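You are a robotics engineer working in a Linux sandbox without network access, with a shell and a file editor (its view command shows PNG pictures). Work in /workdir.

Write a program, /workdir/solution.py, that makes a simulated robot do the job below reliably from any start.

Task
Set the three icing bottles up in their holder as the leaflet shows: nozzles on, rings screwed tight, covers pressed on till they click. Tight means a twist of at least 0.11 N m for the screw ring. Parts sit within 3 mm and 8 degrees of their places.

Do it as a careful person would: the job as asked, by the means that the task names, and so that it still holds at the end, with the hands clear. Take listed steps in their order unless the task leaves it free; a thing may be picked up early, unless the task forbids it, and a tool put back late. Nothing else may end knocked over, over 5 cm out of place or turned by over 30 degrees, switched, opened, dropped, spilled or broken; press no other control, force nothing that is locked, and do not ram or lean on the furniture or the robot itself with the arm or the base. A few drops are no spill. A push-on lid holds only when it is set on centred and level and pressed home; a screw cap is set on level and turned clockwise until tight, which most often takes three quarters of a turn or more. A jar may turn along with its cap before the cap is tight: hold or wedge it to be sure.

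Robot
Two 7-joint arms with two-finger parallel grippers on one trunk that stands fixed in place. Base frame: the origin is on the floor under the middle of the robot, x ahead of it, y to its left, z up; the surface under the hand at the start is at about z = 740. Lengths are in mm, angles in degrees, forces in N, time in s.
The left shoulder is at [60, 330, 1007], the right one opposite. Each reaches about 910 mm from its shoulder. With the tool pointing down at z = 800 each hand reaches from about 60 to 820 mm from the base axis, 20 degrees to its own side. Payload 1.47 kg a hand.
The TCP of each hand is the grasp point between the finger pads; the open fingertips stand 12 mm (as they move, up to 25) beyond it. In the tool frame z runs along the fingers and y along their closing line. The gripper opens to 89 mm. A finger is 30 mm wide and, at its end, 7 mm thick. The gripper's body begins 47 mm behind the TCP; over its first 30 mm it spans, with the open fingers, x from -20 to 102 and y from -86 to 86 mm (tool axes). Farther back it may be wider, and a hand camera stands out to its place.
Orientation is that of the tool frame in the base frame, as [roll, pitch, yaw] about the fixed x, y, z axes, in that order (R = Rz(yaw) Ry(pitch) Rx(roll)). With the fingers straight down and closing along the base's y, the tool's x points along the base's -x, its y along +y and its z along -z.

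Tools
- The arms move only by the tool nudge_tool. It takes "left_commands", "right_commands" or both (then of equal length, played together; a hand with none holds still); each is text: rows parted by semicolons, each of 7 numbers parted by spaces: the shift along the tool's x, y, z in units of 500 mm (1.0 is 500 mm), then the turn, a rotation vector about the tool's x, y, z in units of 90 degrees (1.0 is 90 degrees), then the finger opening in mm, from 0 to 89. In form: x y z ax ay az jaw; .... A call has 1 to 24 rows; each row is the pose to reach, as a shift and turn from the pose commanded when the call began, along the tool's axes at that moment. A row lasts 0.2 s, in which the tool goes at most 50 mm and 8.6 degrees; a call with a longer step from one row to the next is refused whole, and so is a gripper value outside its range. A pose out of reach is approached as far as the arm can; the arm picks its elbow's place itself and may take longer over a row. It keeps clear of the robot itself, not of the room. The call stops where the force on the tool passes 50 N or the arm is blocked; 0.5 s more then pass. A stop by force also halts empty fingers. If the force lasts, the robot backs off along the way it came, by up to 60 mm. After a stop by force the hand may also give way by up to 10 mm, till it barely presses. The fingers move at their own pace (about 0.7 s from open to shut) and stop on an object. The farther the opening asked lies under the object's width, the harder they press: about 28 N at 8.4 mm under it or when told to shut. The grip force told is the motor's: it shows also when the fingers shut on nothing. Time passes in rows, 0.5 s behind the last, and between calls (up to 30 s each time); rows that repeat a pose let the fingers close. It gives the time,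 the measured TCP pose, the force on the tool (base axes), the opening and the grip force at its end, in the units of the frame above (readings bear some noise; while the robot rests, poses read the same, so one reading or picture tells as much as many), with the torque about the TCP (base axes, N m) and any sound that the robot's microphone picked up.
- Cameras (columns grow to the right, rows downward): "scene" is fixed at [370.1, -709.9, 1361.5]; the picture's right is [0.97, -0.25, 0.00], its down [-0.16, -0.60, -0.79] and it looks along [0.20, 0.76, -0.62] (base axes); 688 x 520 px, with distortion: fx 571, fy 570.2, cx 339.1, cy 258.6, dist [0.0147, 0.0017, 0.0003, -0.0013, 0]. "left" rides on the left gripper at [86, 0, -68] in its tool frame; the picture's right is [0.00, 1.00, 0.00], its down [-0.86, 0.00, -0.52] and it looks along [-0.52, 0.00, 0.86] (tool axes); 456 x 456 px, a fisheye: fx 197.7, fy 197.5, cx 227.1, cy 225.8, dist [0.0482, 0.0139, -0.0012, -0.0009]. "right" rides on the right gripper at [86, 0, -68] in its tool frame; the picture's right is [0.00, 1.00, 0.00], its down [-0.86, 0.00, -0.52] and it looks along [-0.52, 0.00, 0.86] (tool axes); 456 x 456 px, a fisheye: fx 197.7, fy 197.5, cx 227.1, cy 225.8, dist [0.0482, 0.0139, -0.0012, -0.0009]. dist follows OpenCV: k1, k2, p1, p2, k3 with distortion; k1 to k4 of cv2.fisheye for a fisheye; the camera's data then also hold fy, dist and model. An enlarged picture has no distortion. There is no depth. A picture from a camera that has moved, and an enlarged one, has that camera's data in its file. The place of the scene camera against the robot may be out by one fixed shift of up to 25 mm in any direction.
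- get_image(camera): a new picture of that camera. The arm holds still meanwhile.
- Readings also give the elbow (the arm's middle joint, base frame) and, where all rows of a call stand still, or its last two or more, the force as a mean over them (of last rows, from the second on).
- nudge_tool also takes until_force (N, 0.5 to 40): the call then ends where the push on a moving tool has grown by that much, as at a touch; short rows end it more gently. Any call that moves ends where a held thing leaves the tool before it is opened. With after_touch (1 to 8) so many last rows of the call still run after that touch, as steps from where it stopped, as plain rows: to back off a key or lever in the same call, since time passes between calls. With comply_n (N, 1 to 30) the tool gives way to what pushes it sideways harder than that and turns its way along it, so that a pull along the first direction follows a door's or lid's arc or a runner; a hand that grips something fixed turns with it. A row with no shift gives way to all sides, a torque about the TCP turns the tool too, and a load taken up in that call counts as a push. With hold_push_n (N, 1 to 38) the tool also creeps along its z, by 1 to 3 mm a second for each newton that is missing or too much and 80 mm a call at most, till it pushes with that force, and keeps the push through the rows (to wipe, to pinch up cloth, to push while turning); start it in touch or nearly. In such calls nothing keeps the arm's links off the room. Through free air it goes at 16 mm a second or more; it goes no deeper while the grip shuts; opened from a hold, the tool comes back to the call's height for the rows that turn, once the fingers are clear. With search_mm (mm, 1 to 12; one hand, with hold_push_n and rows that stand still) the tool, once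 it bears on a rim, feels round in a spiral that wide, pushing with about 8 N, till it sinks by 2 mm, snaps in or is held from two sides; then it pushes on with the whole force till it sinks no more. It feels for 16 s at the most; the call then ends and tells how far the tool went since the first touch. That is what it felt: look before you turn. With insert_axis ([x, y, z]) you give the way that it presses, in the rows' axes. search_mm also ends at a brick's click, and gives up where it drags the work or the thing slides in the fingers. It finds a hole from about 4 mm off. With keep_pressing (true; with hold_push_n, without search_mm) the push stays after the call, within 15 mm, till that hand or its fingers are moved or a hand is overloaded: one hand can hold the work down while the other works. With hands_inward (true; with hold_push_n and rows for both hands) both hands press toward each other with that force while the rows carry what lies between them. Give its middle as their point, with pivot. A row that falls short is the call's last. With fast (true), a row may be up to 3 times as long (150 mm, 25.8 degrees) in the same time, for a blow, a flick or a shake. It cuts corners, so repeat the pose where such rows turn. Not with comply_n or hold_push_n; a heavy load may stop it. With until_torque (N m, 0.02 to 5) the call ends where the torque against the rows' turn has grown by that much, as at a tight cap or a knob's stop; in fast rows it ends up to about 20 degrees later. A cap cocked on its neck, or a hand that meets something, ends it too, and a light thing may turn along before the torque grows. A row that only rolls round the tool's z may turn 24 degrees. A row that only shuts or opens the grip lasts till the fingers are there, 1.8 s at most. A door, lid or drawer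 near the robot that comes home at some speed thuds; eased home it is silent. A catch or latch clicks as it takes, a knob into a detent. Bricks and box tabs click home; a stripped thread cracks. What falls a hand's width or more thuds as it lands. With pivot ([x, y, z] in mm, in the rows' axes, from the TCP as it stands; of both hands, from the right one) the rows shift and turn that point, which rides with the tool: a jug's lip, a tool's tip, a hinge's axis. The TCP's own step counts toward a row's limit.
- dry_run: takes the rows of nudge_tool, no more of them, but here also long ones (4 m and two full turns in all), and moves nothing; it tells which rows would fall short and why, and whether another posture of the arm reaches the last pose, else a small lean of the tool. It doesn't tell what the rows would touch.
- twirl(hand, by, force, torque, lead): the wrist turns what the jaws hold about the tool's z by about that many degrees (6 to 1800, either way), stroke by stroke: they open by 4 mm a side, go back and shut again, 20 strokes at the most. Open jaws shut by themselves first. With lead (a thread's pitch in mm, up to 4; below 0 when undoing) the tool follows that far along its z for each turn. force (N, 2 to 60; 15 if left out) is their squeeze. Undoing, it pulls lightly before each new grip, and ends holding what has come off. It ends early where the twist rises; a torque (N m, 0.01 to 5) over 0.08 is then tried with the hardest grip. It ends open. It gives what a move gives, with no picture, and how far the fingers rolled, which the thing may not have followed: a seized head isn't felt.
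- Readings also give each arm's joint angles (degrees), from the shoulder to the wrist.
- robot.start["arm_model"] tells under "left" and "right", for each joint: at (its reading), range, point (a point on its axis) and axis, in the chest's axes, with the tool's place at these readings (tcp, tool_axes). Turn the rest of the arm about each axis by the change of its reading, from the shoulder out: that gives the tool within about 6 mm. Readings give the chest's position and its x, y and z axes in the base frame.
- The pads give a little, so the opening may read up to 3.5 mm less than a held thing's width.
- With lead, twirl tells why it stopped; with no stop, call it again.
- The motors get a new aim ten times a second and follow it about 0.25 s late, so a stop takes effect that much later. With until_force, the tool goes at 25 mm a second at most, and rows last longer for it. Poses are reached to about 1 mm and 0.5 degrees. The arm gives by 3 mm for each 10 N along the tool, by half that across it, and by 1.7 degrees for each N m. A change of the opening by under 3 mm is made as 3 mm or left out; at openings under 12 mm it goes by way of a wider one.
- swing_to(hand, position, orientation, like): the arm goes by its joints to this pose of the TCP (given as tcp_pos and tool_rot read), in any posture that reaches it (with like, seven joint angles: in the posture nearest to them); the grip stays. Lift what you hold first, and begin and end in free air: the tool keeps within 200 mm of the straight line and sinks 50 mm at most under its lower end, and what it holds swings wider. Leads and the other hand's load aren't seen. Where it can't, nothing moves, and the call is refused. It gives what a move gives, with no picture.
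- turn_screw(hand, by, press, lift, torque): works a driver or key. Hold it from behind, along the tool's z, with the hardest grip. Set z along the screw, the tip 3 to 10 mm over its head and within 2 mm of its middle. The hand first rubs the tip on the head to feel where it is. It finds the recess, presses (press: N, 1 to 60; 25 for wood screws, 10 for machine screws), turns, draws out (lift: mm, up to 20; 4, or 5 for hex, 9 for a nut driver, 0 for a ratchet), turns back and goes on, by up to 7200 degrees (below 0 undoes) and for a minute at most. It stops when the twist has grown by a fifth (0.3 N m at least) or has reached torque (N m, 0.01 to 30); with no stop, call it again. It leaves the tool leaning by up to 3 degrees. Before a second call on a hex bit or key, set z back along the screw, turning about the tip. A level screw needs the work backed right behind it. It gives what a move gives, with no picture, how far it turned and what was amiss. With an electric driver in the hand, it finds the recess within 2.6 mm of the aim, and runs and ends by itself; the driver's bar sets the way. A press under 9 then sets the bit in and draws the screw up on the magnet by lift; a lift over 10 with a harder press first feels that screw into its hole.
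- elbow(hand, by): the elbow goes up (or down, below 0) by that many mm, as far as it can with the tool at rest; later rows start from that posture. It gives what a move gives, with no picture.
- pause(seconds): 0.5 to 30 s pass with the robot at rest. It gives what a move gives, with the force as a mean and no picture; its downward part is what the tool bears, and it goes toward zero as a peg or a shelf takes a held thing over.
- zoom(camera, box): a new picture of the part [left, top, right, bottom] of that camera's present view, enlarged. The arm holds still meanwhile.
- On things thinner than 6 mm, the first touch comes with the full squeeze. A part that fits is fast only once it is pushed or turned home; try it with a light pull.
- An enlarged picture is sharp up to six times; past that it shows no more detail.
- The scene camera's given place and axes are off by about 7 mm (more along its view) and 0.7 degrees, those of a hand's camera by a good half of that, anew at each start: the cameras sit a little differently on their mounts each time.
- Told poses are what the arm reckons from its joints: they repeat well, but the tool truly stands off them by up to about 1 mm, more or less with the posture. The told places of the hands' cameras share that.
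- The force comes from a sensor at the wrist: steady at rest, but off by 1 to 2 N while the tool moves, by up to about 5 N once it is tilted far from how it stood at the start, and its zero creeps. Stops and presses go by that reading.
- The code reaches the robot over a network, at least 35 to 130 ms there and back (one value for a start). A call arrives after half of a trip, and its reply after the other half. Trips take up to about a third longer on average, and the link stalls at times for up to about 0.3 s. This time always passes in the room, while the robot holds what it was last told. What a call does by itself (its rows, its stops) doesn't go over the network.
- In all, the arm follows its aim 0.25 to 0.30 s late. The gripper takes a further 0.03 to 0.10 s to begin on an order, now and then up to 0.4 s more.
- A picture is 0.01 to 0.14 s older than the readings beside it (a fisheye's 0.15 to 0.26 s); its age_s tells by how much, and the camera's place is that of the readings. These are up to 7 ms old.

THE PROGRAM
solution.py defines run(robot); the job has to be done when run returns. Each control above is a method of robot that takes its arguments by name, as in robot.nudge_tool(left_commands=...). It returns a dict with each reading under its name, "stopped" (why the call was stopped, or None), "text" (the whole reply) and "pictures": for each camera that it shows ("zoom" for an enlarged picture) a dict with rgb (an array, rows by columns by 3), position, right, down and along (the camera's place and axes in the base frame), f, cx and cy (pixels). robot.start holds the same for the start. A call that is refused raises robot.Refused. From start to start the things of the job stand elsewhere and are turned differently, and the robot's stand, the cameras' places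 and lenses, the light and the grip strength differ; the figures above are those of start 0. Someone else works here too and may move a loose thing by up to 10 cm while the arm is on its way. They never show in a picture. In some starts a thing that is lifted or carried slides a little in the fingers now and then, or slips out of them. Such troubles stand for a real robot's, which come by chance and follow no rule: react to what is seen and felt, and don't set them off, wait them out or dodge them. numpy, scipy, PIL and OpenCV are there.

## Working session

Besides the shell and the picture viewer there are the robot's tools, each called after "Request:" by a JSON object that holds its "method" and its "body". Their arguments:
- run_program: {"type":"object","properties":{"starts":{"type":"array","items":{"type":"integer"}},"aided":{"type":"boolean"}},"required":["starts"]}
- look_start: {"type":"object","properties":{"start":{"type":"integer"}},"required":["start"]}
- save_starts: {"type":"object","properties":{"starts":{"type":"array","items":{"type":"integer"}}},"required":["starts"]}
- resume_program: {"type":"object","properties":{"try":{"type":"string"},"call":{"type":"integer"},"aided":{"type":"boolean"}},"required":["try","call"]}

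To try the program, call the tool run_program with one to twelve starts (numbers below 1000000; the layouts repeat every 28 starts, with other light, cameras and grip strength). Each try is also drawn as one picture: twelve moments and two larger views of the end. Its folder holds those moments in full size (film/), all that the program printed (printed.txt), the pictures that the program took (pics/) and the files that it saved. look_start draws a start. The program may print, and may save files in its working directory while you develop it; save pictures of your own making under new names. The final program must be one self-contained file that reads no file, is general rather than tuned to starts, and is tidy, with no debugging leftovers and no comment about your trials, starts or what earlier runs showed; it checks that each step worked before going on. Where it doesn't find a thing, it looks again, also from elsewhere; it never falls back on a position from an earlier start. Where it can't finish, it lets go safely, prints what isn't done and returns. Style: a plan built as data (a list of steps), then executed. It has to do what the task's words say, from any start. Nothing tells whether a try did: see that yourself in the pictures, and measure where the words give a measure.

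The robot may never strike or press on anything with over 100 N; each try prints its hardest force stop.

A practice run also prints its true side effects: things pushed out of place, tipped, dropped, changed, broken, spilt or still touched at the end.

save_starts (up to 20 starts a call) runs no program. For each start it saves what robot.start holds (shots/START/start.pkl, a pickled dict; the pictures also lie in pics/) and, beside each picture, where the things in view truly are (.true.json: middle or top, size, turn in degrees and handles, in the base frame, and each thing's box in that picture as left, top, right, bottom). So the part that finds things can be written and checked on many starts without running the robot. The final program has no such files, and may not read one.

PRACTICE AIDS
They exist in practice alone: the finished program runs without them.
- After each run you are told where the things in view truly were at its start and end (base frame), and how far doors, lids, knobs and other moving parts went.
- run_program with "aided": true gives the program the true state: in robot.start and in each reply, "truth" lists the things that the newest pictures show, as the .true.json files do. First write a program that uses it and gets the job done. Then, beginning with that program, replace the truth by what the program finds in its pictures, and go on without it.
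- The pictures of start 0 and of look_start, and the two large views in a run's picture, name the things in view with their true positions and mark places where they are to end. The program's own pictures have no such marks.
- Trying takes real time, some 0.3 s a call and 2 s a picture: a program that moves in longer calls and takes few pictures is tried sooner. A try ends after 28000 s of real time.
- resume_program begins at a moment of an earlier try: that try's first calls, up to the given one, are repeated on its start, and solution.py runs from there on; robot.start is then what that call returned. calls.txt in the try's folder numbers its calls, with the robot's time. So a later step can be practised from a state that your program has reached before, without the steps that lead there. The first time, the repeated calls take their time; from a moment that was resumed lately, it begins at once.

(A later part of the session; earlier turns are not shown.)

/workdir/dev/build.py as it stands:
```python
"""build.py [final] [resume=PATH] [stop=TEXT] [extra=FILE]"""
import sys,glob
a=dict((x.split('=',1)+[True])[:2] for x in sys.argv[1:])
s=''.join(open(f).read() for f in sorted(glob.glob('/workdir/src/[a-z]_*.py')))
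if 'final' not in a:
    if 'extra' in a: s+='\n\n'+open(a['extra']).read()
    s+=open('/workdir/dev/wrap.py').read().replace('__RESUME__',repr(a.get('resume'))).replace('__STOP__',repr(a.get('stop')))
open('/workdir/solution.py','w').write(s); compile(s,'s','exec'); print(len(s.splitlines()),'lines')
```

View /tmp/m.png

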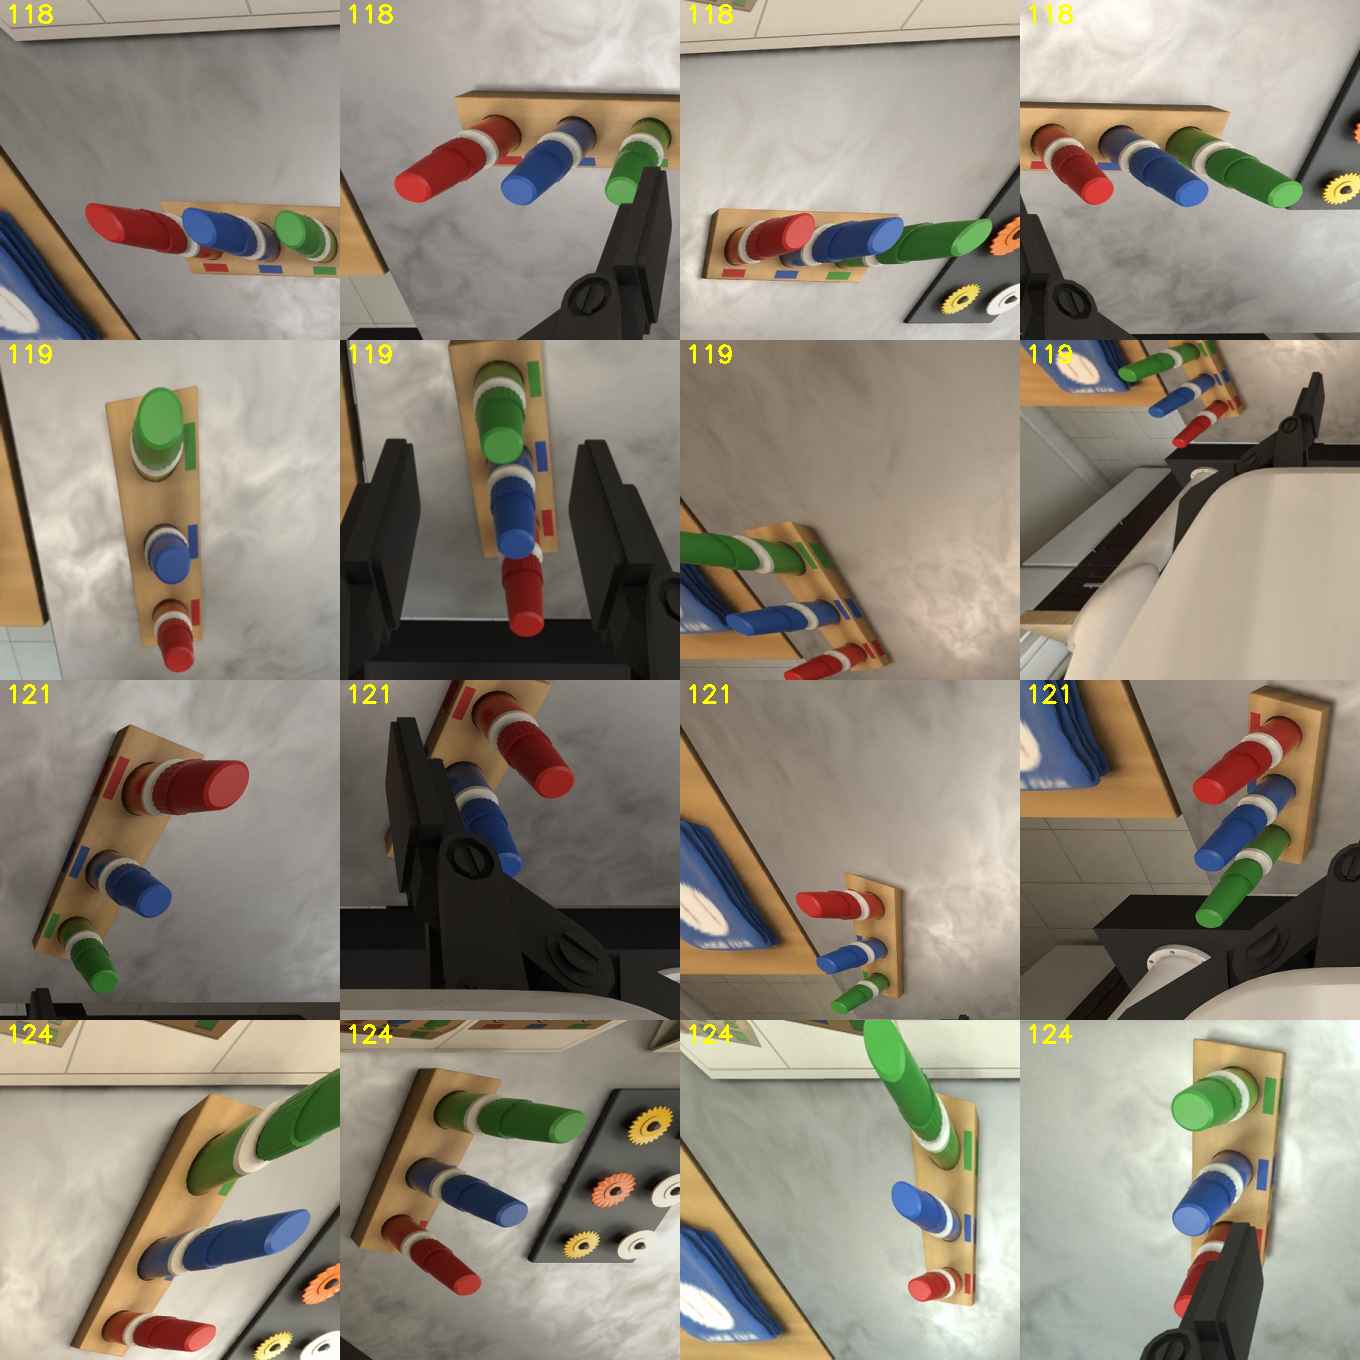

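```bash
cd /workdir && python3 dev/build.py
```

```text
1879 lines
```

Request:
{"method": "run_program", "body": {"starts": [124,113,115,120,125,126,127,128,129,130,131,132], "aided": true}}

```text
start 124: the program ran to its end; ended at 703 s after 474 calls; force stops 0; side effects: none; picture: runs/032_start124/film.png
truly, at the start (base frame, mm): bottle holder middle [638.0, -99.0, 755.0], turned -9.0 degrees; icing bottle middle [489.0, 15.0, 791.0], turned -95.0 degrees; round nozzle middle [434.0, 81.0, 758.0], turned -74.0 degrees; icing bottle middle [517.0, 87.0, 791.0], turned 37.0 degrees; star nozzle middle [407.0, -37.0, 759.0], turned 97.0 degrees; icing bottle middle [592.0, 145.0, 791.0], turned -159.0 degrees; grass nozzle middle [432.0, 26.0, 756.0], turned -8.0 degrees; screw ring middle [595.0, -262.0, 753.0], turned -25.0 degrees; nozzle cover middle [402.0, -337.0, 756.0], turned 170.0 degrees; screw ring middle [724.0, 69.0, 753.0], turned 112.0 degrees; nozzle cover middle [361.0, -204.0, 756.0], turned 43.0 degrees; screw ring middle [344.0, -18.0, 753.0], turned -58.0 degrees; nozzle cover middle [597.0, 33.0, 756.0], turned 135.0 degrees; folded blue t-shirt middle [538.0, 421.0, 771.0], turned -89.0 degrees; folded blue t-shirt middle [548.0, 425.0, 750.0], turned -91.0 degrees; stitch wheel middle [518.0, -378.0, 763.0], turned -90.0 degrees
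truly, at the end (base frame, mm): bottle holder middle [636.0, -98.0, 755.0], turned -9.0 degrees; icing bottle middle [552.0, -85.0, 797.0], turned 76.0 degrees; round nozzle middle [552.0, -85.0, 856.0], turned 8.0 degrees; icing bottle middle [636.0, -97.0, 797.0], turned -145.0 degrees; star nozzle middle [636.0, -98.0, 857.0], turned -77.0 degrees; icing bottle middle [720.0, -112.0, 797.0], turned 21.0 degrees; grass nozzle middle [720.0, -113.0, 854.0], turned -170.0 degrees; screw ring middle [552.0, -85.0, 836.0], turned 161.0 degrees; nozzle cover middle [552.0, -85.0, 864.0], turned 131.0 degrees; screw ring middle [636.0, -98.0, 836.0], turned -90.0 degrees; nozzle cover middle [636.0, -98.0, 864.0], turned 71.0 degrees; screw ring middle [720.0, -112.0, 836.0], turned 153.0 degrees; nozzle cover middle [720.0, -112.0, 864.0], turned -111.0 degrees; edge wheel middle [518.0, -462.0, 763.0], turned -90.0 degrees; folded blue t-shirt middle [538.0, 421.0, 771.0], turned -89.0 degrees; stitch wheel middle [518.0, -378.0, 763.0], turned -90.0 degrees
All done.

start 113: the program ran to its end; ended at 683 s after 472 calls; force stops 0; side effects: none; picture: runs/032_start113/film.png
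truly, at the start (base frame, mm): bottle holder middle [648.0, -85.0, 755.0], turned -90.0 degrees; icing bottle middle [353.0, 107.0, 791.0], turned 120.0 degrees; round nozzle middle [471.0, 150.0, 758.0], turned -74.0 degrees; icing bottle middle [566.0, 88.0, 791.0], turned 111.0 degrees; star nozzle middle [775.0, -10.0, 759.0], turned 76.0 degrees; icing bottle middle [764.0, 117.0, 791.0], turned 53.0 degrees; grass nozzle middle [661.0, -310.0, 756.0], turned 64.0 degrees; screw ring middle [521.0, -126.0, 753.0], turned -102.0 degrees; nozzle cover middle [466.0, -279.0, 756.0], turned 154.0 degrees; screw ring middle [496.0, -211.0, 753.0], turned 84.0 degrees; nozzle cover middle [479.0, 59.0, 756.0], turned -154.0 degrees; screw ring middle [768.0, -69.0, 753.0], turned -102.0 degrees; nozzle cover middle [558.0, -233.0, 756.0], turned 69.0 degrees; folded blue t-shirt middle [588.0, 370.0, 771.0], turned -89.0 degrees; stitch wheel middle [568.0, -428.0, 763.0], turned -90.0 degrees; folded blue t-shirt middle [598.0, 374.0, 750.0], turned -91.0 degrees
truly, at the end (base frame, mm): bottle holder middle [645.0, -85.0, 755.0], turned -91.0 degrees; icing bottle middle [647.0, -1.0, 797.0], turned -95.0 degrees; round nozzle middle [647.0, -1.0, 856.0], turned 130.0 degrees; icing bottle middle [646.0, -85.0, 797.0], turned 47.0 degrees; star nozzle middle [646.0, -86.0, 857.0], turned -90.0 degrees; icing bottle middle [642.0, -170.0, 797.0], turned -114.0 degrees; grass nozzle middle [642.0, -170.0, 854.0], turned -104.0 degrees; screw ring middle [647.0, -1.0, 836.0], turned 88.0 degrees; nozzle cover middle [647.0, -1.0, 864.0], turned 157.0 degrees; screw ring middle [646.0, -85.0, 836.0], turned 35.0 degrees; nozzle cover middle [646.0, -85.0,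 864.0], turned -143.0 degrees; screw ring middle [642.0, -170.0, 836.0], turned 109.0 degrees; nozzle cover middle [642.0, -170.0, 864.0], turned 173.0 degrees; edge wheel middle [568.0, -512.0, 763.0], turned -90.0 degrees; stitch wheel middle [568.0, -428.0, 763.0], turned -90.0 degrees; folded blue t-shirt middle [588.0, 370.0, 771.0], turned -89.0 degrees
All done.

start 115: the program ran to its end; ended at 781 s after 517 calls; force stops 0; side effects: none; picture: runs/032_start115/film.png
truly, at the start (base frame, mm): bottle holder middle [593.0, -41.0, 755.0], turned -93.0 degrees; icing bottle middle [689.0, 213.0, 791.0], turned 19.0 degrees; round nozzle middle [489.0, 25.0, 758.0], turned -41.0 degrees; icing bottle middle [407.0, 160.0, 791.0], turned 35.0 degrees; star nozzle middle [732.0, 121.0, 759.0], turned 113.0 degrees; icing bottle middle [496.0, 176.0, 791.0], turned -34.0 degrees; grass nozzle middle [578.0, 135.0, 756.0], turned 172.0 degrees; screw ring middle [718.0, -19.0, 753.0], turned -26.0 degrees; nozzle cover middle [725.0, -100.0, 756.0], turned -67.0 degrees; screw ring middle [562.0, -217.0, 753.0], turned -54.0 degrees; nozzle cover middle [480.0, -129.0, 756.0], turned 129.0 degrees; screw ring middle [428.0, 78.0, 753.0], turned -179.0 degrees; nozzle cover middle [376.0, -92.0, 756.0], turned -19.0 degrees; stitch wheel middle [518.0, -378.0, 763.0], turned -90.0 degrees; folded blue t-shirt middle [538.0, 421.0, 771.0], turned -89.0 degrees; wavy wheel middle [608.0, -378.0, 763.0], turned -90.0 degrees
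truly, at the end (base frame, mm): bottle holder middle [590.0, -42.0, 755.0], turned -93.0 degrees; icing bottle middle [594.0, 42.0, 797.0], turned -106.0 degrees; round nozzle middle [594.0, 42.0, 856.0], turned -166.0 degrees; icing bottle middle [589.0, -42.0, 797.0], turned -137.0 degrees; star nozzle middle [589.0, -43.0, 857.0], turned -103.0 degrees; icing bottle middle [586.0, -126.0, 797.0], turned -175.0 degrees; grass nozzle middle [585.0, -126.0, 854.0], turned 56.0 degrees; screw ring middle [594.0, 42.0, 836.0], turned -136.0 degrees; nozzle cover middle [594.0, 42.0, 864.0], turned 136.0 degrees; screw ring middle [589.0, -42.0, 836.0], turned 89.0 degrees; nozzle cover middle [589.0, -42.0, 864.0], turned 177.0 degrees; screw ring middle [586.0, -126.0, 836.0], turned 8.0 degrees; nozzle cover middle [586.0, -126.0, 864.0], turned -159.0 degrees; edge wheel middle [518.0, -462.0, 763.0], turned -90.0 degrees; folded blue t-shirt middle [538.0, 421.0, 771.0], turned -89.0 degrees; stitch wheel middle [518.0, -378.0, 763.0], turned -90.0 degrees
truly, parts that move: light switch rocker turns from -7 (shut) to 7 (open) degrees: 7 at the start, 7 to 7 on the way, 7 at the end
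mount blue cover: the blue cover is not in the fingers as it should be
All done.

start 120: the program ran to its end; ended at 943 s after 642 calls; force stops 0; side effects: none; picture: runs/032_start120/film.png
truly, at the start (base frame, mm): bottle holder middle [674.0, -96.0, 755.0], turned -90.0 degrees; icing bottle middle [497.0, 68.0, 791.0], turned -135.0 degrees; round nozzle middle [788.0, 159.0, 758.0], turned 137.0 degrees; icing bottle middle [689.0, 149.0, 791.0], turned 67.0 degrees; star nozzle middle [591.0, -14.0, 759.0], turned 152.0 degrees; icing bottle middle [612.0, 116.0, 791.0], turned 73.0 degrees; grass nozzle middle [428.0, 63.0, 756.0], turned 149.0 degrees; screw ring middle [533.0, -77.0, 753.0], turned 101.0 degrees; nozzle cover middle [458.0, -336.0, 756.0], turned 90.0 degrees; screw ring middle [772.0, -14.0, 753.0], turned 175.0 degrees; nozzle cover middle [447.0, -46.0, 756.0], turned 56.0 degrees; screw ring middle [425.0, -123.0, 753.0], turned 132.0 degrees; nozzle cover middle [511.0, -176.0, 756.0], turned -155.0 degrees; stitch wheel middle [568.0, -428.0, 763.0], turned -90.0 degrees; folded blue t-shirt middle [588.0, 371.0, 771.0], turned -89.0 degrees; wavy wheel middle [658.0, -428.0, 763.0], turned -90.0 degrees
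truly, at the end (base frame, mm): bottle holder middle [673.0, -96.0, 755.0], turned -90.0 degrees; icing bottle middle [674.0, -11.0, 797.0], turned 58.0 degrees; round nozzle middle [674.0, -11.0, 856.0], turned -76.0 degrees; icing bottle middle [674.0, -97.0, 797.0], turned -144.0 degrees; star nozzle middle [674.0, -96.0, 857.0], turned 112.0 degrees; icing bottle middle [673.0, -180.0, 797.0], turned -49.0 degrees; grass nozzle middle [673.0, -180.0, 854.0], turned 12.0 degrees; screw ring middle [674.0, -11.0, 836.0], turned -21.0 degrees; nozzle cover middle [674.0, -11.0, 864.0], turned 145.0 degrees; screw ring middle [674.0, -97.0, 836.0], turned 89.0 degrees; nozzle cover middle [674.0, -97.0, 864.0], turned -53.0 degrees; screw ring middle [673.0, -180.0, 836.0], turned -4.0 degrees; nozzle cover middle [673.0, -180.0, 864.0], turned -46.0 degrees; edge wheel middle [568.0, -512.0, 763.0], turned -90.0 degrees; stitch wheel middle [568.0, -428.0, 763.0], turned -90.0 degrees; folded blue t-shirt middle [588.0, 371.0, 771.0], turned -89.0 degrees
mount blue bottle: the blue bottle is not in the fingers as it should be
mount blue cover: the blue cover is not in the fingers as it should be
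mount green cover: the green cover is not in the fingers as it should be
All done.

start 125: the program ran to its end; ended at 791 s after 493 calls; force stops 0; side effects: none; picture: runs/032_start125/film.png
truly, at the start (base frame, mm): bottle holder middle [619.0, 107.0, 755.0], turned 92.0 degrees; icing bottle middle [462.0, 141.0, 791.0], turned -8.0 degrees; round nozzle middle [693.0, 168.0, 758.0], turned 87.0 degrees; icing bottle middle [464.0, 291.0, 791.0], turned 73.0 degrees; star nozzle middle [661.0, 287.0, 759.0], turned 4.0 degrees; icing bottle middle [381.0, 204.0, 791.0], turned 133.0 degrees; grass nozzle middle [579.0, -173.0, 756.0], turned -78.0 degrees; screw ring middle [473.0, -233.0, 753.0], turned 164.0 degrees; nozzle cover middle [721.0, 22.0, 756.0], turned 78.0 degrees; screw ring middle [664.0, -127.0, 753.0], turned -31.0 degrees; nozzle cover middle [699.0, -210.0, 756.0], turned 86.0 degrees; screw ring middle [392.0, -79.0, 753.0], turned 54.0 degrees; nozzle cover middle [524.0, 48.0, 756.0], turned -70.0 degrees; stitch wheel middle [518.0, -328.0, 763.0], turned -90.0 degrees; folded blue t-shirt middle [538.0, 471.0, 771.0], turned -89.0 degrees; wavy wheel middle [608.0, -328.0, 763.0], turned -90.0 degrees
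truly, at the end (base frame, mm): bottle holder middle [616.0, 109.0, 755.0], turned 91.0 degrees; icing bottle middle [617.0, 24.0, 797.0], turned 165.0 degrees; round nozzle middle [617.0, 23.0, 856.0], turned -146.0 degrees; icing bottle middle [616.0, 108.0, 797.0], turned -119.0 degrees; star nozzle middle [616.0, 108.0, 857.0], turned -176.0 degrees; icing bottle middle [615.0, 193.0, 797.0], turned -53.0 degrees; grass nozzle middle [615.0, 193.0, 854.0], turned 139.0 degrees; screw ring middle [617.0, 24.0, 836.0], turned -84.0 degrees; nozzle cover middle [617.0, 24.0, 864.0], turned -152.0 degrees; screw ring middle [616.0, 108.0, 836.0], turned 106.0 degrees; nozzle cover middle [616.0, 108.0, 864.0], turned 157.0 degrees; screw ring middle [615.0, 193.0, 836.0], turned -115.0 degrees; nozzle cover middle [615.0, 193.0, 864.0], turned 176.0 degrees; folded blue t-shirt middle [538.0, 471.0, 771.0], turned -89.0 degrees; edge wheel middle [518.0, -412.0, 763.0], turned -90.0 degrees; folded blue t-shirt middle [548.0, 475.0, 750.0], turned -91.0 degrees
All done.

start 126: the program ran to its end; ended at 961 s after 600 calls; force stops 0; side effects: none; picture: runs/032_start126/film.png
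truly, at the start (base frame, mm): bottle holder middle [651.0, 50.0, 755.0], turned -89.0 degrees; icing bottle middle [765.0, 171.0, 791.0], turned 3.0 degrees; round nozzle middle [452.0, 68.0, 758.0], turned 147.0 degrees; icing bottle middle [543.0, 252.0, 791.0], turned 144.0 degrees; star nozzle middle [439.0, -25.0, 759.0], turned -163.0 degrees; icing bottle middle [681.0, 236.0, 791.0], turned -14.0 degrees; grass nozzle middle [539.0, -45.0, 756.0], turned -176.0 degrees; screw ring middle [534.0, 70.0, 753.0], turned -148.0 degrees; nozzle cover middle [401.0, -192.0, 756.0], turned -82.0 degrees; screw ring middle [498.0, -136.0, 753.0], turned 74.0 degrees; nozzle cover middle [783.0, -146.0, 756.0], turned 47.0 degrees; screw ring middle [343.0, -50.0, 753.0], turned 64.0 degrees; nozzle cover middle [745.0, -40.0, 756.0], turned 51.0 degrees; stitch wheel middle [568.0, -278.0, 763.0], turned -90.0 degrees; edge wheel middle [568.0, -362.0, 763.0], turned -90.0 degrees; wavy wheel middle [658.0, -278.0, 763.0], turned -90.0 degrees
truly, at the end (base frame, mm): bottle holder middle [651.0, 50.0, 755.0], turned -89.0 degrees; icing bottle middle [650.0, 135.0, 797.0], turned 176.0 degrees; round nozzle middle [650.0, 135.0, 856.0], turned -39.0 degrees; icing bottle middle [650.0, 50.0, 797.0], turned -10.0 degrees; star nozzle middle [650.0, 50.0, 857.0], turned 47.0 degrees; icing bottle middle [652.0, -34.0, 797.0], turned 162.0 degrees; grass nozzle middle [652.0, -34.0, 854.0], turned 136.0 degrees; screw ring middle [650.0, 135.0, 836.0], turned 11.0 degrees; nozzle cover middle [650.0, 135.0, 864.0], turned 170.0 degrees; screw ring middle [650.0, 50.0, 836.0], turned -95.0 degrees; nozzle cover middle [650.0, 50.0, 864.0], turned -154.0 degrees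; screw ring middle [652.0, -34.0, 836.0], turned -60.0 degrees; nozzle cover middle [652.0, -34.0, 864.0], turned -141.0 degrees; folded blue t-shirt middle [588.0, 521.0, 771.0], turned -89.0 degrees; folded blue t-shirt middle [598.0, 525.0, 750.0], turned -91.0 degrees; short dowel straw middle [550.0, -759.0, 789.0], turned 90.0 degrees
mount blue star: the star nozzle is not where it was
mount green cover: the green cover can't be put down from this grip
All done.

start 127: the program ran to its end; ended at 725 s after 469 calls; force stops 0; side effects: none; picture: runs/032_start127/film.png
truly, at the start (base frame, mm): bottle holder middle [643.0, 68.0, 755.0], turned -95.0 degrees; icing bottle middle [775.0, 325.0, 791.0], turned -170.0 degrees; round nozzle middle [668.0, 321.0, 758.0], turned 83.0 degrees; icing bottle middle [528.0, -3.0, 791.0], turned -84.0 degrees; star nozzle middle [728.0, 9.0, 759.0], turned 22.0 degrees; icing bottle middle [632.0, 253.0, 791.0], turned -4.0 degrees; grass nozzle middle [759.0, 209.0, 756.0], turned 169.0 degrees; screw ring middle [579.0, -126.0, 753.0], turned 50.0 degrees; nozzle cover middle [437.0, -41.0, 756.0], turned -74.0 degrees; screw ring middle [387.0, -124.0, 753.0], turned 123.0 degrees; nozzle cover middle [721.0, -182.0, 756.0], turned 121.0 degrees; screw ring middle [564.0, 293.0, 753.0], turned 120.0 degrees; nozzle cover middle [750.0, -87.0, 756.0], turned -110.0 degrees; stitch wheel middle [568.0, -278.0, 763.0], turned -90.0 degrees; edge wheel middle [568.0, -362.0, 763.0], turned -90.0 degrees; wavy wheel middle [658.0, -278.0, 763.0], turned -90.0 degrees
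truly, at the end (base frame, mm): bottle holder middle [642.0, 69.0, 755.0], turned -95.0 degrees; icing bottle middle [649.0, 153.0, 797.0], turned 7.0 degrees; round nozzle middle [649.0, 152.0, 856.0], turned 20.0 degrees; icing bottle middle [642.0, 69.0, 797.0], turned 78.0 degrees; star nozzle middle [643.0, 69.0, 857.0], turned -101.0 degrees; icing bottle middle [635.0, -17.0, 797.0], turned 178.0 degrees; grass nozzle middle [635.0, -17.0, 854.0], turned -10.0 degrees; screw ring middle [649.0, 153.0, 836.0], turned -132.0 degrees; nozzle cover middle [649.0, 153.0, 864.0], turned 165.0 degrees; screw ring middle [642.0, 69.0, 836.0], turned -1.0 degrees; nozzle cover middle [642.0, 69.0, 864.0], turned 159.0 degrees; screw ring middle [635.0, -17.0, 836.0], turned -134.0 degrees; nozzle cover middle [635.0, -17.0, 864.0], turned 166.0 degrees; folded blue t-shirt middle [588.0, 521.0, 771.0], turned -89.0 degrees; folded blue t-shirt middle [598.0, 525.0, 750.0], turned -91.0 degrees; short dowel straw middle [550.0, -759.0, 789.0], turned 90.0 degrees
truly, parts that move: light switch rocker turns from -7 (shut) to 7 (open) degrees: 7 at the start, 7 to 7 on the way, 7 at the end
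All done.

start 128: the program ran to its end; ended at 791 s after 539 calls; force stops 0; side effects: none; picture: runs/032_start128/film.png
truly, at the start (base frame, mm): bottle holder middle [673.0, -74.0, 755.0], turned -93.0 degrees; icing bottle middle [655.0, 117.0, 791.0], turned 73.0 degrees; round nozzle middle [425.0, 164.0, 758.0], turned 82.0 degrees; icing bottle middle [557.0, -8.0, 791.0], turned 131.0 degrees; star nozzle middle [640.0, -238.0, 759.0], turned -103.0 degrees; icing bottle middle [740.0, 158.0, 791.0], turned 173.0 degrees; grass nozzle middle [430.0, 118.0, 756.0], turned 78.0 degrees; screw ring middle [769.0, 6.0, 753.0], turned 15.0 degrees; nozzle cover middle [444.0, -162.0, 756.0], turned -166.0 degrees; screw ring middle [357.0, -221.0, 753.0], turned 102.0 degrees; nozzle cover middle [500.0, -294.0, 756.0], turned -148.0 degrees; screw ring middle [505.0, -156.0, 753.0], turned -178.0 degrees; nozzle cover middle [501.0, -95.0, 756.0], turned -87.0 degrees; stitch wheel middle [568.0, -428.0, 763.0], turned -90.0 degrees; edge wheel middle [568.0, -512.0, 763.0], turned -90.0 degrees; wavy wheel middle [658.0, -428.0, 763.0], turned -90.0 degrees
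truly, at the end (base frame, mm): bottle holder middle [673.0, -74.0, 755.0], turned -94.0 degrees; icing bottle middle [678.0, 11.0, 797.0], turned -123.0 degrees; round nozzle middle [678.0, 11.0, 856.0], turned -131.0 degrees; icing bottle middle [672.0, -74.0, 797.0], turned 46.0 degrees; star nozzle middle [672.0, -74.0, 857.0], turned -96.0 degrees; icing bottle middle [668.0, -159.0, 797.0], turned -24.0 degrees; grass nozzle middle [668.0, -160.0, 854.0], turned -45.0 degrees; screw ring middle [678.0, 11.0, 836.0], turned -166.0 degrees; nozzle cover middle [678.0, 11.0, 864.0], turned 168.0 degrees; screw ring middle [672.0, -74.0, 836.0], turned -73.0 degrees; nozzle cover middle [672.0, -74.0, 864.0], turned 172.0 degrees; screw ring middle [668.0, -159.0, 836.0], turned 61.0 degrees; nozzle cover middle [668.0, -159.0, 864.0], turned 177.0 degrees; edge wheel middle [568.0, -512.0, 763.0], turned -90.0 degrees; stitch wheel middle [568.0, -428.0, 763.0], turned -90.0 degrees; folded blue t-shirt middle [588.0, 371.0, 771.0], turned -89.0 degrees
truly, parts that move: light switch rocker turns from -7 (shut) to 7 (open) degrees: 7 at the start, 7 to 7 on the way, 7 at the end
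mount red round: the round nozzle is not where it was
All done.

start 129: the program ran to its end; ended at 844 s after 536 calls; force stops 0; side effects: none; picture: runs/032_start129/film.png
truly, at the start (base frame, mm): bottle holder middle [649.0, 90.0, 755.0], turned -93.0 degrees; icing bottle middle [627.0, 357.0, 791.0], turned 81.0 degrees; round nozzle middle [645.0, 288.0, 758.0], turned 118.0 degrees; icing bottle middle [746.0, 339.0, 791.0], turned 46.0 degrees; star nozzle middle [446.0, 247.0, 759.0], turned -121.0 degrees; icing bottle middle [758.0, 223.0, 791.0], turned 13.0 degrees; grass nozzle middle [560.0, 123.0, 756.0], turned 150.0 degrees; screw ring middle [770.0, -26.0, 753.0], turned 12.0 degrees; nozzle cover middle [646.0, -135.0, 756.0], turned -96.0 degrees; screw ring middle [744.0, 57.0, 753.0], turned 74.0 degrees; nozzle cover middle [513.0, -25.0, 756.0], turned -53.0 degrees; screw ring middle [547.0, 66.0, 753.0], turned -163.0 degrees; nozzle cover middle [729.0, -135.0, 756.0], turned 18.0 degrees; folded blue t-shirt middle [588.0, 571.0, 771.0], turned -89.0 degrees; folded blue t-shirt middle [598.0, 575.0, 750.0], turned -91.0 degrees; stitch wheel middle [568.0, -228.0, 763.0], turned -90.0 degrees
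truly, at the end (base frame, mm): bottle holder middle [646.0, 91.0, 755.0], turned -97.0 degrees; icing bottle middle [657.0, 175.0, 797.0], turned -19.0 degrees; round nozzle middle [657.0, 176.0, 856.0], turned -82.0 degrees; icing bottle middle [647.0, 91.0, 797.0], turned -120.0 degrees; star nozzle middle [647.0, 91.0, 857.0], turned 54.0 degrees; icing bottle middle [636.0, 6.0, 797.0], turned 141.0 degrees; grass nozzle middle [636.0, 6.0, 854.0], turned -7.0 degrees; screw ring middle [657.0, 175.0, 836.0], turned -114.0 degrees; nozzle cover middle [657.0, 175.0, 864.0], turned 171.0 degrees; screw ring middle [647.0, 91.0, 836.0], turned -112.0 degrees; nozzle cover middle [647.0, 91.0, 864.0], turned 158.0 degrees; screw ring middle [636.0, 6.0, 836.0], turned 130.0 degrees; nozzle cover middle [636.0, 6.0, 864.0], turned 171.0 degrees; folded blue t-shirt middle [588.0, 571.0, 771.0], turned -89.0 degrees; folded blue t-shirt middle [598.0, 575.0, 750.0], turned -91.0 degrees; edge wheel middle [568.0, -312.0, 763.0], turned -90.0 degrees
mount blue bottle: the blue bottle is not in the fingers as it should be
All done.

start 130: the program ran to its end; ended at 761 s after 483 calls; force stops 0; side effects: none; picture: runs/032_start130/film.png
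truly, at the start (base frame, mm): bottle holder middle [567.0, 52.0, 755.0], turned 93.0 degrees; icing bottle middle [670.0, -131.0, 791.0], turned -115.0 degrees; round nozzle middle [412.0, -184.0, 758.0], turned 180.0 degrees; icing bottle middle [720.0, 46.0, 791.0], turned -169.0 degrees; star nozzle middle [541.0, 239.0, 759.0], turned -167.0 degrees; icing bottle middle [458.0, 186.0, 791.0], turned 30.0 degrees; grass nozzle middle [677.0, 169.0, 756.0], turned 51.0 degrees; screw ring middle [458.0, 35.0, 753.0], turned 10.0 degrees; nozzle cover middle [575.0, -180.0, 756.0], turned 115.0 degrees; screw ring middle [716.0, -60.0, 753.0], turned 63.0 degrees; nozzle cover middle [501.0, -285.0, 756.0], turned -175.0 degrees; screw ring middle [376.0, -89.0, 753.0], turned 85.0 degrees; nozzle cover middle [476.0, -202.0, 756.0], turned -160.0 degrees; stitch wheel middle [518.0, -378.0, 763.0], turned -90.0 degrees; wavy wheel middle [608.0, -378.0, 763.0], turned -90.0 degrees; edge wheel middle [518.0, -462.0, 763.0], turned -90.0 degrees
truly, at the end (base frame, mm): bottle holder middle [567.0, 51.0, 755.0], turned 94.0 degrees; icing bottle middle [573.0, -34.0, 797.0], turned 58.0 degrees; round nozzle middle [573.0, -34.0, 856.0], turned 67.0 degrees; icing bottle middle [567.0, 50.0, 797.0], turned -7.0 degrees; star nozzle middle [567.0, 50.0, 857.0], turned 96.0 degrees; icing bottle middle [562.0, 135.0, 797.0], turned 170.0 degrees; grass nozzle middle [561.0, 135.0, 854.0], turned -168.0 degrees; screw ring middle [573.0, -34.0, 836.0], turned -147.0 degrees; nozzle cover middle [573.0, -34.0, 864.0], turned -68.0 degrees; screw ring middle [567.0, 50.0, 836.0], turned -30.0 degrees; nozzle cover middle [567.0, 50.0, 864.0], turned -171.0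 degrees; screw ring middle [562.0, 135.0, 836.0], turned -120.0 degrees; nozzle cover middle [562.0, 135.0, 864.0], turned 162.0 degrees; edge wheel middle [518.0, -462.0, 763.0], turned -90.0 degrees; folded blue t-shirt middle [538.0, 421.0, 771.0], turned -89.0 degrees; stitch wheel middle [518.0, -378.0, 763.0], turned -90.0 degrees
mount red round: the round nozzle was not found
All done.

start 131: the program ran to its end; ended at 762 s after 497 calls; force stops 0; side effects: none; picture: runs/032_start131/film.png
truly, at the start (base frame, mm): bottle holder middle [413.0, 113.0, 755.0], turned 93.0 degrees; icing bottle middle [754.0, 378.0, 791.0], turned -153.0 degrees; round nozzle middle [668.0, 168.0, 758.0], turned 25.0 degrees; icing bottle middle [643.0, 100.0, 791.0], turned 107.0 degrees; star nozzle middle [742.0, 150.0, 759.0], turned -97.0 degrees; icing bottle middle [626.0, 286.0, 791.0], turned -94.0 degrees; grass nozzle middle [445.0, 321.0, 756.0], turned 153.0 degrees; screw ring middle [589.0, -125.0, 753.0], turned 19.0 degrees; nozzle cover middle [751.0, 5.0, 756.0], turned 92.0 degrees; screw ring middle [723.0, 72.0, 753.0], turned 139.0 degrees; nozzle cover middle [588.0, 181.0, 756.0], turned 165.0 degrees; screw ring middle [666.0, -136.0, 753.0], turned -150.0 degrees; nozzle cover middle [460.0, -131.0, 756.0], turned -140.0 degrees; stitch wheel middle [568.0, -228.0, 763.0], turned -90.0 degrees; edge wheel middle [568.0, -312.0, 763.0], turned -90.0 degrees; wavy wheel middle [658.0, -228.0, 763.0], turned -90.0 degrees
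truly, at the end (base frame, mm): bottle holder middle [410.0, 113.0, 755.0], turned 92.0 degrees; icing bottle middle [413.0, 28.0, 797.0], turned -74.0 degrees; round nozzle middle [413.0, 28.0, 856.0], turned 155.0 degrees; icing bottle middle [411.0, 113.0, 797.0], turned -84.0 degrees; star nozzle middle [410.0, 113.0, 857.0], turned 14.0 degrees; icing bottle middle [407.0, 199.0, 797.0], turned 19.0 degrees; grass nozzle middle [407.0, 199.0, 854.0], turned -137.0 degrees; screw ring middle [413.0, 28.0, 836.0], turned -89.0 degrees; nozzle cover middle [413.0, 28.0, 864.0], turned -121.0 degrees; screw ring middle [411.0, 113.0, 836.0], turned -80.0 degrees; nozzle cover middle [411.0, 113.0, 864.0], turned 26.0 degrees; screw ring middle [407.0, 199.0, 836.0], turned 10.0 degrees; nozzle cover middle [407.0, 199.0, 864.0], turned 21.0 degrees; short dowel straw middle [550.0, -709.0, 789.0], turned 90.0 degrees; folded blue t-shirt middle [588.0, 570.0, 771.0], turned -89.0 degrees; centre rod middle [596.0, -709.0, 838.0], turned 90.0 degrees
mount red bottle: the red bottle is not in the fingers as it should be
All done.

start 132: the program ran to its end; ended at 779 s after 496 calls; force stops 0; side effects: none; picture: runs/032_start132/film.png
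truly, at the start (base frame, mm): bottle holder middle [614.0, -48.0, 755.0], turned -86.0 degrees; icing bottle middle [631.0, 152.0, 791.0], turned -79.0 degrees; round nozzle middle [558.0, 204.0, 758.0], turned 143.0 degrees; icing bottle middle [440.0, 217.0, 791.0], turned -81.0 degrees; star nozzle middle [518.0, -38.0, 759.0], turned 110.0 degrees; icing bottle middle [737.0, 138.0, 791.0], turned 70.0 degrees; grass nozzle middle [408.0, 99.0, 756.0], turned 125.0 degrees; screw ring middle [475.0, -220.0, 753.0], turned 81.0 degrees; nozzle cover middle [458.0, -95.0, 756.0], turned -141.0 degrees; screw ring middle [735.0, 53.0, 753.0], turned 94.0 degrees; nozzle cover middle [321.0, -126.0, 756.0], turned 101.0 degrees; screw ring middle [410.0, -23.0, 753.0], turned -81.0 degrees; nozzle cover middle [477.0, 58.0, 756.0], turned 18.0 degrees; folded blue t-shirt middle [538.0, 420.0, 771.0], turned -89.0 degrees; folded blue t-shirt middle [548.0, 424.0, 750.0], turned -91.0 degrees; stitch wheel middle [518.0, -378.0, 763.0], turned -90.0 degrees
truly, at the end (base frame, mm): bottle holder middle [613.0, -48.0, 755.0], turned -86.0 degrees; icing bottle middle [607.0, 37.0, 797.0], turned 122.0 degrees; round nozzle middle [607.0, 36.0, 856.0], turned -17.0 degrees; icing bottle middle [614.0, -47.0, 797.0], turned 155.0 degrees; star nozzle middle [614.0, -47.0, 857.0], turned -106.0 degrees; icing bottle middle [619.0, -132.0, 797.0], turned -166.0 degrees; grass nozzle middle [618.0, -132.0, 854.0], turned 16.0 degrees; screw ring middle [607.0, 37.0, 836.0], turned -123.0 degrees; nozzle cover middle [607.0, 37.0, 864.0], turned 157.0 degrees; screw ring middle [614.0, -47.0, 836.0], turned -76.0 degrees; nozzle cover middle [614.0, -47.0, 864.0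], turned -171.0 degrees; screw ring middle [619.0, -132.0, 836.0], turned 76.0 degrees; nozzle cover middle [619.0, -132.0, 864.0], turned -155.0 degrees; edge wheel middle [518.0, -462.0, 763.0], turned -90.0 degrees; folded blue t-shirt middle [538.0, 420.0, 771.0], turned -89.0 degrees; stitch wheel middle [518.0, -378.0, 763.0], turned -90.0 degrees
mount red round: the round nozzle is not where it was
All done.
```

```bash
cd /workdir; python3 dev/rep.py 032 2>&1 | grep -v "torque grew\|REFUSED" | cut -c1-220; grep -l -i "blocked\|crack" runs/032_start*/log.txt; grep -h "HEARD" runs/032_start*/log.txt | sed 's/.*HEARD//' | sort | uniq -c; grep -h "left the tool" runs/032_start*/log.txt | cut -c1-260
```

```text
##### 032_start113 END calls=472 sim=683 real=1029
 gaps -0.0 -0.7 0.0 -0.3 -0.1 -0.2 0.7 0.5 0.5 -1.5 0.2 -0.2 | costs 5 4 8 6 14 6 7 6 14 11 11 15 | Fside 9
 twist <0/320> .01 .01 .02 .01 .06 <0/320> .17 || <0/310> .01 .02 .02 - .09 <0/310> .19 || <0/310> .01 .02 .01 .00 .07 <0/310> .27
 weak ['#80 refind round nozzle 0.3']
##### 032_start115 END calls=517 sim=781 real=1215
 gaps 0.9 0.2 -0.2 -0.8 0.6 0.1 1.1 1.2 0.6 0.7 0.3 -0.7 -0.4 | costs 4 3 5 5 8 8 11 8 5 19 11 27* 11 11 | Fside 8
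 twist <0/310> .01 .01 .01 - .11 <0/320> .22 || <0/320> .02 .02 .01 .02 .10 <0/320> .26 || <0/320> .03 .00 .02 .01 .07 <0/320> .20
 weak ['#64 refind round nozzle 0.37', '#82 refind round nozzle 0.35']
   #386 mount(blue cover) STOP stopped in row 13 (left hand): the held thing left the tool; the commanded pose is now the HEARD thud
   #386 mount(blue cover) HEARD thud
   #386 TROUBLE mount(blue cover):  carry(39.0) the blue cover is not in the fingers as it should be 
##### 032_start120 END calls=642 sim=943 real=1445
 gaps 0.7 0.3 -0.5 0.4 -0.6 0.5 1.0 0.4 1.1 0.9 -1.1 -0.2 | costs 5 8 8 5 9 8 5 7 25 6 11 11 13 11 12 | Fside 8
 twist <0/310> .00 .02 .01 .02 .06 <0/310> .15 .22 || <0/320> .02 .01 .02 .02 - .09 <0/320> .17 || <0/310> .00 .01 .02 .01 .07 <0/310> .24
 weak ['#46 refind round nozzle 0.35', '#92 refind round nozzle 0.32']
   #54 mount(blue bottle) STOP stopped in row 5 (left hand): the held thing left the tool; the commanded pose is now the  
   #54 TROUBLE mount(blue bottle):  carry(35.0) the blue bottle is not in the fingers as it should be 
   #89 take_stock() track_down(round nozzle)
   #89 take_stock() -> perches(round nozzle) False mounted=False like=0.11 tilt=False err=[0.2, -0.6, 0.0] ttilt=0
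   #138 mount(round nozzle) refit_held() sup=0.34 moved=[0.4, 0.5, 0.1] tool=[0.1, -0.6, -0.1] turn=[-0.1, -0.1, -0.1] err=[0.0, -0.1, 0.0] ttilt=0
   #157 mount(star nozzle) refit_held() sup=0.31 moved=[-0.1, 1.5, -0.3] tool=[-1.4, 0.2, 0.6] turn=[0.2, -0.1, -0.0] err=[-0.2, -0.2, -1.2] ttilt=0
   #251 screw(red ring) high by 2.1
   #358 screw(blue ring) high by 2.0
   #439 screw(green ring) high by 1.9
   #482 mount(blue cover) STOP stopped in row 13 (left hand): the held thing left the tool; the commanded pose is now the 
   #482 TROUBLE mount(blue cover):  carry(39.0) the blue cover is not in the fingers as it should be 
   #550 mount(green cover) STOP stopped in row 8 (left hand): the held thing left the tool; the commanded pose is now the  
   #550 TROUBLE mount(green cover):  carry(39.0) the green cover is not in the fingers as it should be 
##### 032_start124 END calls=474 sim=703 real=1095
 gaps 0.1 -0.3 -0.4 -0.8 0.2 -0.5 0.7 0.9 0.0 0.3 -2.4 -0.8 | costs 4 3 6 5 5 6 5 8 7 14 12 11 | Fside 6
 twist <0/320> .00 .02 .01 .03 .09 <0/320> .23 || <0/320> .01 .02 .01 .00 .12 <0/320> .22 || <0/320> .00 .01 .01 .00 .04 .08 <0/320> .22
 weak ['#28 refind round nozzle 0.35', '#28 refind star nozzle 0.35', '#45 refind round nozzle 0.37', '#45 refind star nozzle 0.29', '#79 refind round nozzle 0.35', '#96 refind star nozzle 0.36']
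##### 032_start125 END calls=493 sim=791 real=1193
 gaps 0.9 -0.0 0.5 -0.2 1.4 0.1 1.0 3.1 0.8 0.4 0.3 -0.3 -0.1 | costs 3 3 4 9 5 7 7 7 5 14* 10 12 16 | Fside 7
 twist <0/320> .02 .00 .01 .01 .09 <0/320> .15 .18 || <0/320> .00 .02 .02 .01 .12 <0/320> .26 || <0/310> .02 .01 .00 .02 .11 <0/310> .24
   #238 mount(blue ring) #238 377.9 nudge r n=2 d=[-0.0, -0.0, 0.0] a=[0.0, -0.0, 0.0] j=0 {'hold_push_n': 8, 'search_mm': 4} p= [615.6, 109.1, 862.2] [178.9, -12.8, 45.0] F= 
##### 032_start126 END calls=600 sim=961 real=1419
 gaps -0.6 0.3 -0.7 0.1 -0.2 -0.5 1.0 0.6 1.1 -0.7 -0.9 -0.4 -0.5 3.2 -0.3 | costs 6 4 5 5 5 5 6 6 6 6 11 7* 11 20* 25* 10 | Fside 7
 twist <0/320> .02 .02 .00 .01 .08 <0/320> .25 || <0/310> .03 .02 .02 .00 .08 <0/310> .20 || <0/310> .01 .01 .02 .01 .09 <0/310> .26
 weak ['#80 refind round nozzle 0.32', '#136 refind star nozzle 0.36']
   #99 TROUBLE mount(star nozzle):  refind(star nozzle) the star nozzle is not where it was 0.04
   #443 mount(blue cover) refit_held() sup=0.62 moved=[0.4, 0.4, 0.5] tool=[-0.2, 0.4, 1.0] turn=[0.1, -4.2, -0.1] err=[1.0, 0.8, -1.6] ttilt=101
   #461 mount(blue cover) refit_held() sup=0.51 moved=[-0.9, -1.0, -1.1] tool=[1.1, -0.8, 0.3] turn=[0.0, 3.4, 0.1] err=[0.8, -0.5, -1.4] ttilt=3
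   #482 mount(green cover) refit_held() sup=0.70 moved=[0.8, -1.9, 2.0] tool=[-13.3, 0.6, 7.1] turn=[0.4, -44.4, -0.3] err=[1.1, 1.0, -0.6] ttilt=140
   #482 TROUBLE mount(green cover):  carry(20) the green cover can't be put down from this grip 
##### 032_start127 END calls=469 sim=725 real=1093
 gaps 0.0 0.2 -0.2 -0.9 -0.6 0.3 -0.4 0.7 0.6 -1.8 -1.2 -0.1 | costs 5 3 5 5 11 7 7 6 7 10 12 12 | Fside 6
 twist <0/310> .03 .02 .01 .00 .07 <0/310> .19 || <0/310> .03 .01 .00 .01 .08 <0/310> .17 || <0/320> .02 .02 .02 .02 .08 <0/320> .26
 weak ['#29 refind round nozzle 0.31', '#63 refind round nozzle 0.34', '#80 refind round nozzle 0.36']
##### 032_start128 END calls=539 sim=791 real=1193
 gaps 0.4 -0.1 0.3 -0.1 0.2 -0.2 1.1 0.5 0.6 -1.2 -0.9 -0.8 | costs 5 4 9 8 6 7 5 25 8 13 10 13 11 | Fside 8
 twist <0/310> .00 .01 .00 .02 .07 <0/310> .16 .24 || <0/310> .02 - .03 .03 .04 .10 <0/310> .26 || <0/310> .00 .02 .04 .03 .07 <0/310> .18
 weak ['#29 refind round nozzle 0.27', '#82 refind round nozzle 0.35', '#120 refind round nozzle 0.32']
   #84 TROUBLE mount(round nozzle):  refind(round nozzle) the round nozzle is not where it was 0.04
##### 032_start129 END calls=536 sim=843 real=1288
 gaps 0.2 -1.2 2.1 0.3 -0.4 -0.2 -0.8 0.9 0.7 0.9 -1.2 -1.0 1.1 | costs 3 5 7* 9 5 5 5 9 12 14 8 12 11 18 | Fside 7
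 twist <0/310> .01 .02 .01 .02 .08 <0/310> .25 || <0/310> .01 .03 .02 .02 .09 <0/310> .25 || <0/320> .01 .02 .02 .02 .07 <0/320> .17
 weak ['#46 refind round nozzle 0.37', '#145 refind star nozzle 0.37', '#275 refind blue ring 0.37', '#502 sits green cover True 0.36']
   #54 mount(blue bottle) STOP stopped in row 5 (left hand): the held thing left the tool; the commanded pose is now the  
   #54 TROUBLE mount(blue bottle):  carry(35.0) the blue bottle is not in the fingers as it should be 
   #122 mount(blue bottle) #122 216.9 nudge l n=2 d=[0.0, 0.0, -0.0] a=[0.0, -0.0, 0.0] j=0 {'hold_push_n': 8, 'search_mm': 4} p= [641.8, 83.7, 816.5] [-180.0, -70.2, 44.5] F= [
   #490 mount(green cover) -> low_way(green cover) None
##### 032_start130 END calls=483 sim=761 real=1155
 gaps -0.0 0.0 0.2 -0.7 -1.0 1.1 3.3 0.3 1.0 -0.6 -0.3 -0.3 | costs 3 6 3 5 7 5 6 8 5 10 14 10 | Fside 7
 twist <0/320> .01 .02 .01 .03 .12 <0/320> .24 || <0/310> .01 .02 .01 .03 .08 <0/320> .24 || <0/320> .00 .02 .03 .03 .13 <0/320> .19
 weak ['#46 refind star nozzle 0.36', '#113 refind round nozzle 0.35', '#132 refind star nozzle 0.36']
   #78 TROUBLE mount(round nozzle):  mount(round nozzle) the round nozzle was not found 
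   #180 mount(red ring) #180 286.7 nudge r n=2 d=[0.0, 0.0, 0.0] a=[0.0, -0.0, -0.0] j=0 {'hold_push_n': 8, 'search_mm': 4} p= [573.5, -32.7, 858.4] [178.6, -1.8, 75.8] F= [3
##### 032_start131 END calls=497 sim=762 real=1201
 gaps -0.3 -0.8 -0.9 -1.1 -1.7 -0.3 1.6 -0.1 0.7 3.1 -0.4 -0.7 | costs 5 4 3 3 5 7 5 6 8 6 18 10 11 | Fside 10
 twist <0/320> .03 .02 .03 .02 .14 <0/320> .24 || <0/320> .02 .00 .02 .01 .09 <0/320> .19 || <0/320> .01 .00 .02 .01 .14 <0/320> .11 .17
 weak ['#75 refind round nozzle 0.32', '#92 refind round nozzle 0.33', '#126 refind round nozzle 0.37']
   #37 mount(red bottle) STOP stopped in row 6 (left hand): the held thing left the tool; the commanded pose is now the  
   #37 TROUBLE mount(red bottle):  carry(35.0) the red bottle is not in the fingers as it should be 
   #72 take_stock() track_down(round nozzle)
   #417 mount(red cover) refit_held() sup=0.73 moved=[1.1, 0.8, 0.4] tool=[0.6, -0.8, -1.5] turn=[-0.3, -7.9, 0.4] err=[2.5, 2.7, -0.7] ttilt=8
   #420 mount(red cover) #420 671.3 nudge l n=2 d=[0.0, -0.0, -0.0] a=[-0.0, -0.0, 0.0] j=0 {'hold_push_n': 8, 'search_mm': 4} p= [409.1, 17.5, 873.5] [-179.7, 52.5, -119.2] F
##### 032_start132 END calls=496 sim=779 real=1201
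 gaps 1.0 -0.0 0.5 0.7 1.2 -0.7 0.2 1.2 -0.3 -0.5 -0.8 0.4 | costs 3 5 7 5 5 6 5 6 10 5 10 10 12 | Fside 7
 twist <0/320> .01 .03 .00 .01 .09 <0/320> .20 || <0/310> .03 - .01 .02 .10 <0/310> .25 || <0/320> .01 .02 .03 .02 .12 <0/320> .21
 weak ['#29 refind round nozzle 0.35', '#47 refind round nozzle 0.36', '#47 refind green cover 0.35', '#121 refind round nozzle 0.34', '#139 refind star nozzle 0.34']
   #84 TROUBLE mount(round nozzle):  refind(round nozzle) the round nozzle is not where it was 0.05
     36  snap
      1  thud
      #386 589.7 nudge l n=24 d=[24.7, -115.5, -132.4] a=[61.3, -54.3, 93.9] j=0  p= [511.3, -101.4, 855.1] [-163.0, 13.1, -86.8] F= [-0.3, 0.2, -0.2] T= [-0.03, -0.05, -0.01] w= 0.0 22.6 q= [53, 36, -3, 86, -23, 59, -26] STOP stopped in row 13 (left hand): th
      #54 84.5 nudge l n=14 d=[9.0, 244.9, -58.5] a=[-24.5, -0.3, 54.8] j=0  p= [684.1, 78.0, 888.6] [-178.3, -22.0, -16.5] F= [0.0, -0.3, -0.2] T= [0.04, 0.0, 0.0] w= 0.0 23.0 q= [17, 30, 7, 97, -14, 32, 16] STOP stopped in row 5 (left hand): the held thing l
      #482 734.8 nudge l n=21 d=[-43.8, -207.9, -140.1] a=[27.6, -91.1, 36.9] j=0  p= [572.6, -76.3, 815.7] [170.6, 39.0, -151.8] F= [0.1, -0.3, -0.4] T= [0.05, -0.01, 0.01] w= 0.0 22.2 q= [62, 50, -17, 78, -31, 60, -81] STOP stopped in row 13 (left hand): the
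      #550 825.6 nudge l n=24 d=[82.9, 36.5, -41.9] a=[36.0, 33.0, 99.1] j=0  p= [535.4, -176.8, 790.0] [-165.4, -19.8, -7.8] F= [0.1, -0.1, -0.3] T= [0.0, 0.01, -0.01] w= 0.0 23.0 q= [56, 56, -4, 66, -25, 59, 62] STOP stopped in row 8 (left hand): the held th
      #54 86.3 nudge l n=12 d=[-76.6, 248.5, -96.3] a=[-12.3, -0.2, 58.7] j=0  p= [706.3, 240.1, 931.5] [179.9, -11.2, -23.7] F= [-0.6, 0.0, 0.0] T= [0.01, -0.08, 0.03] w= 0.0 21.0 q= [1, 30, 7, 86, 0, 54, -16] STOP stopped in row 5 (left hand): the held thing
      #37 57.7 nudge l n=21 d=[-400.5, 249.4, -115.8] a=[-9.6, -0.3, 44.0] j=0  p= [673.5, 292.4, 927.6] [-179.9, -12.0, 4.2] F= [-0.3, -1.1, -0.6] T= [0.16, -0.05, 0.04] w= 0.0 22.1 q= [0, 21, 4, 99, -4, 48, 11] STOP stopped in row 6 (left hand): the held thi
```

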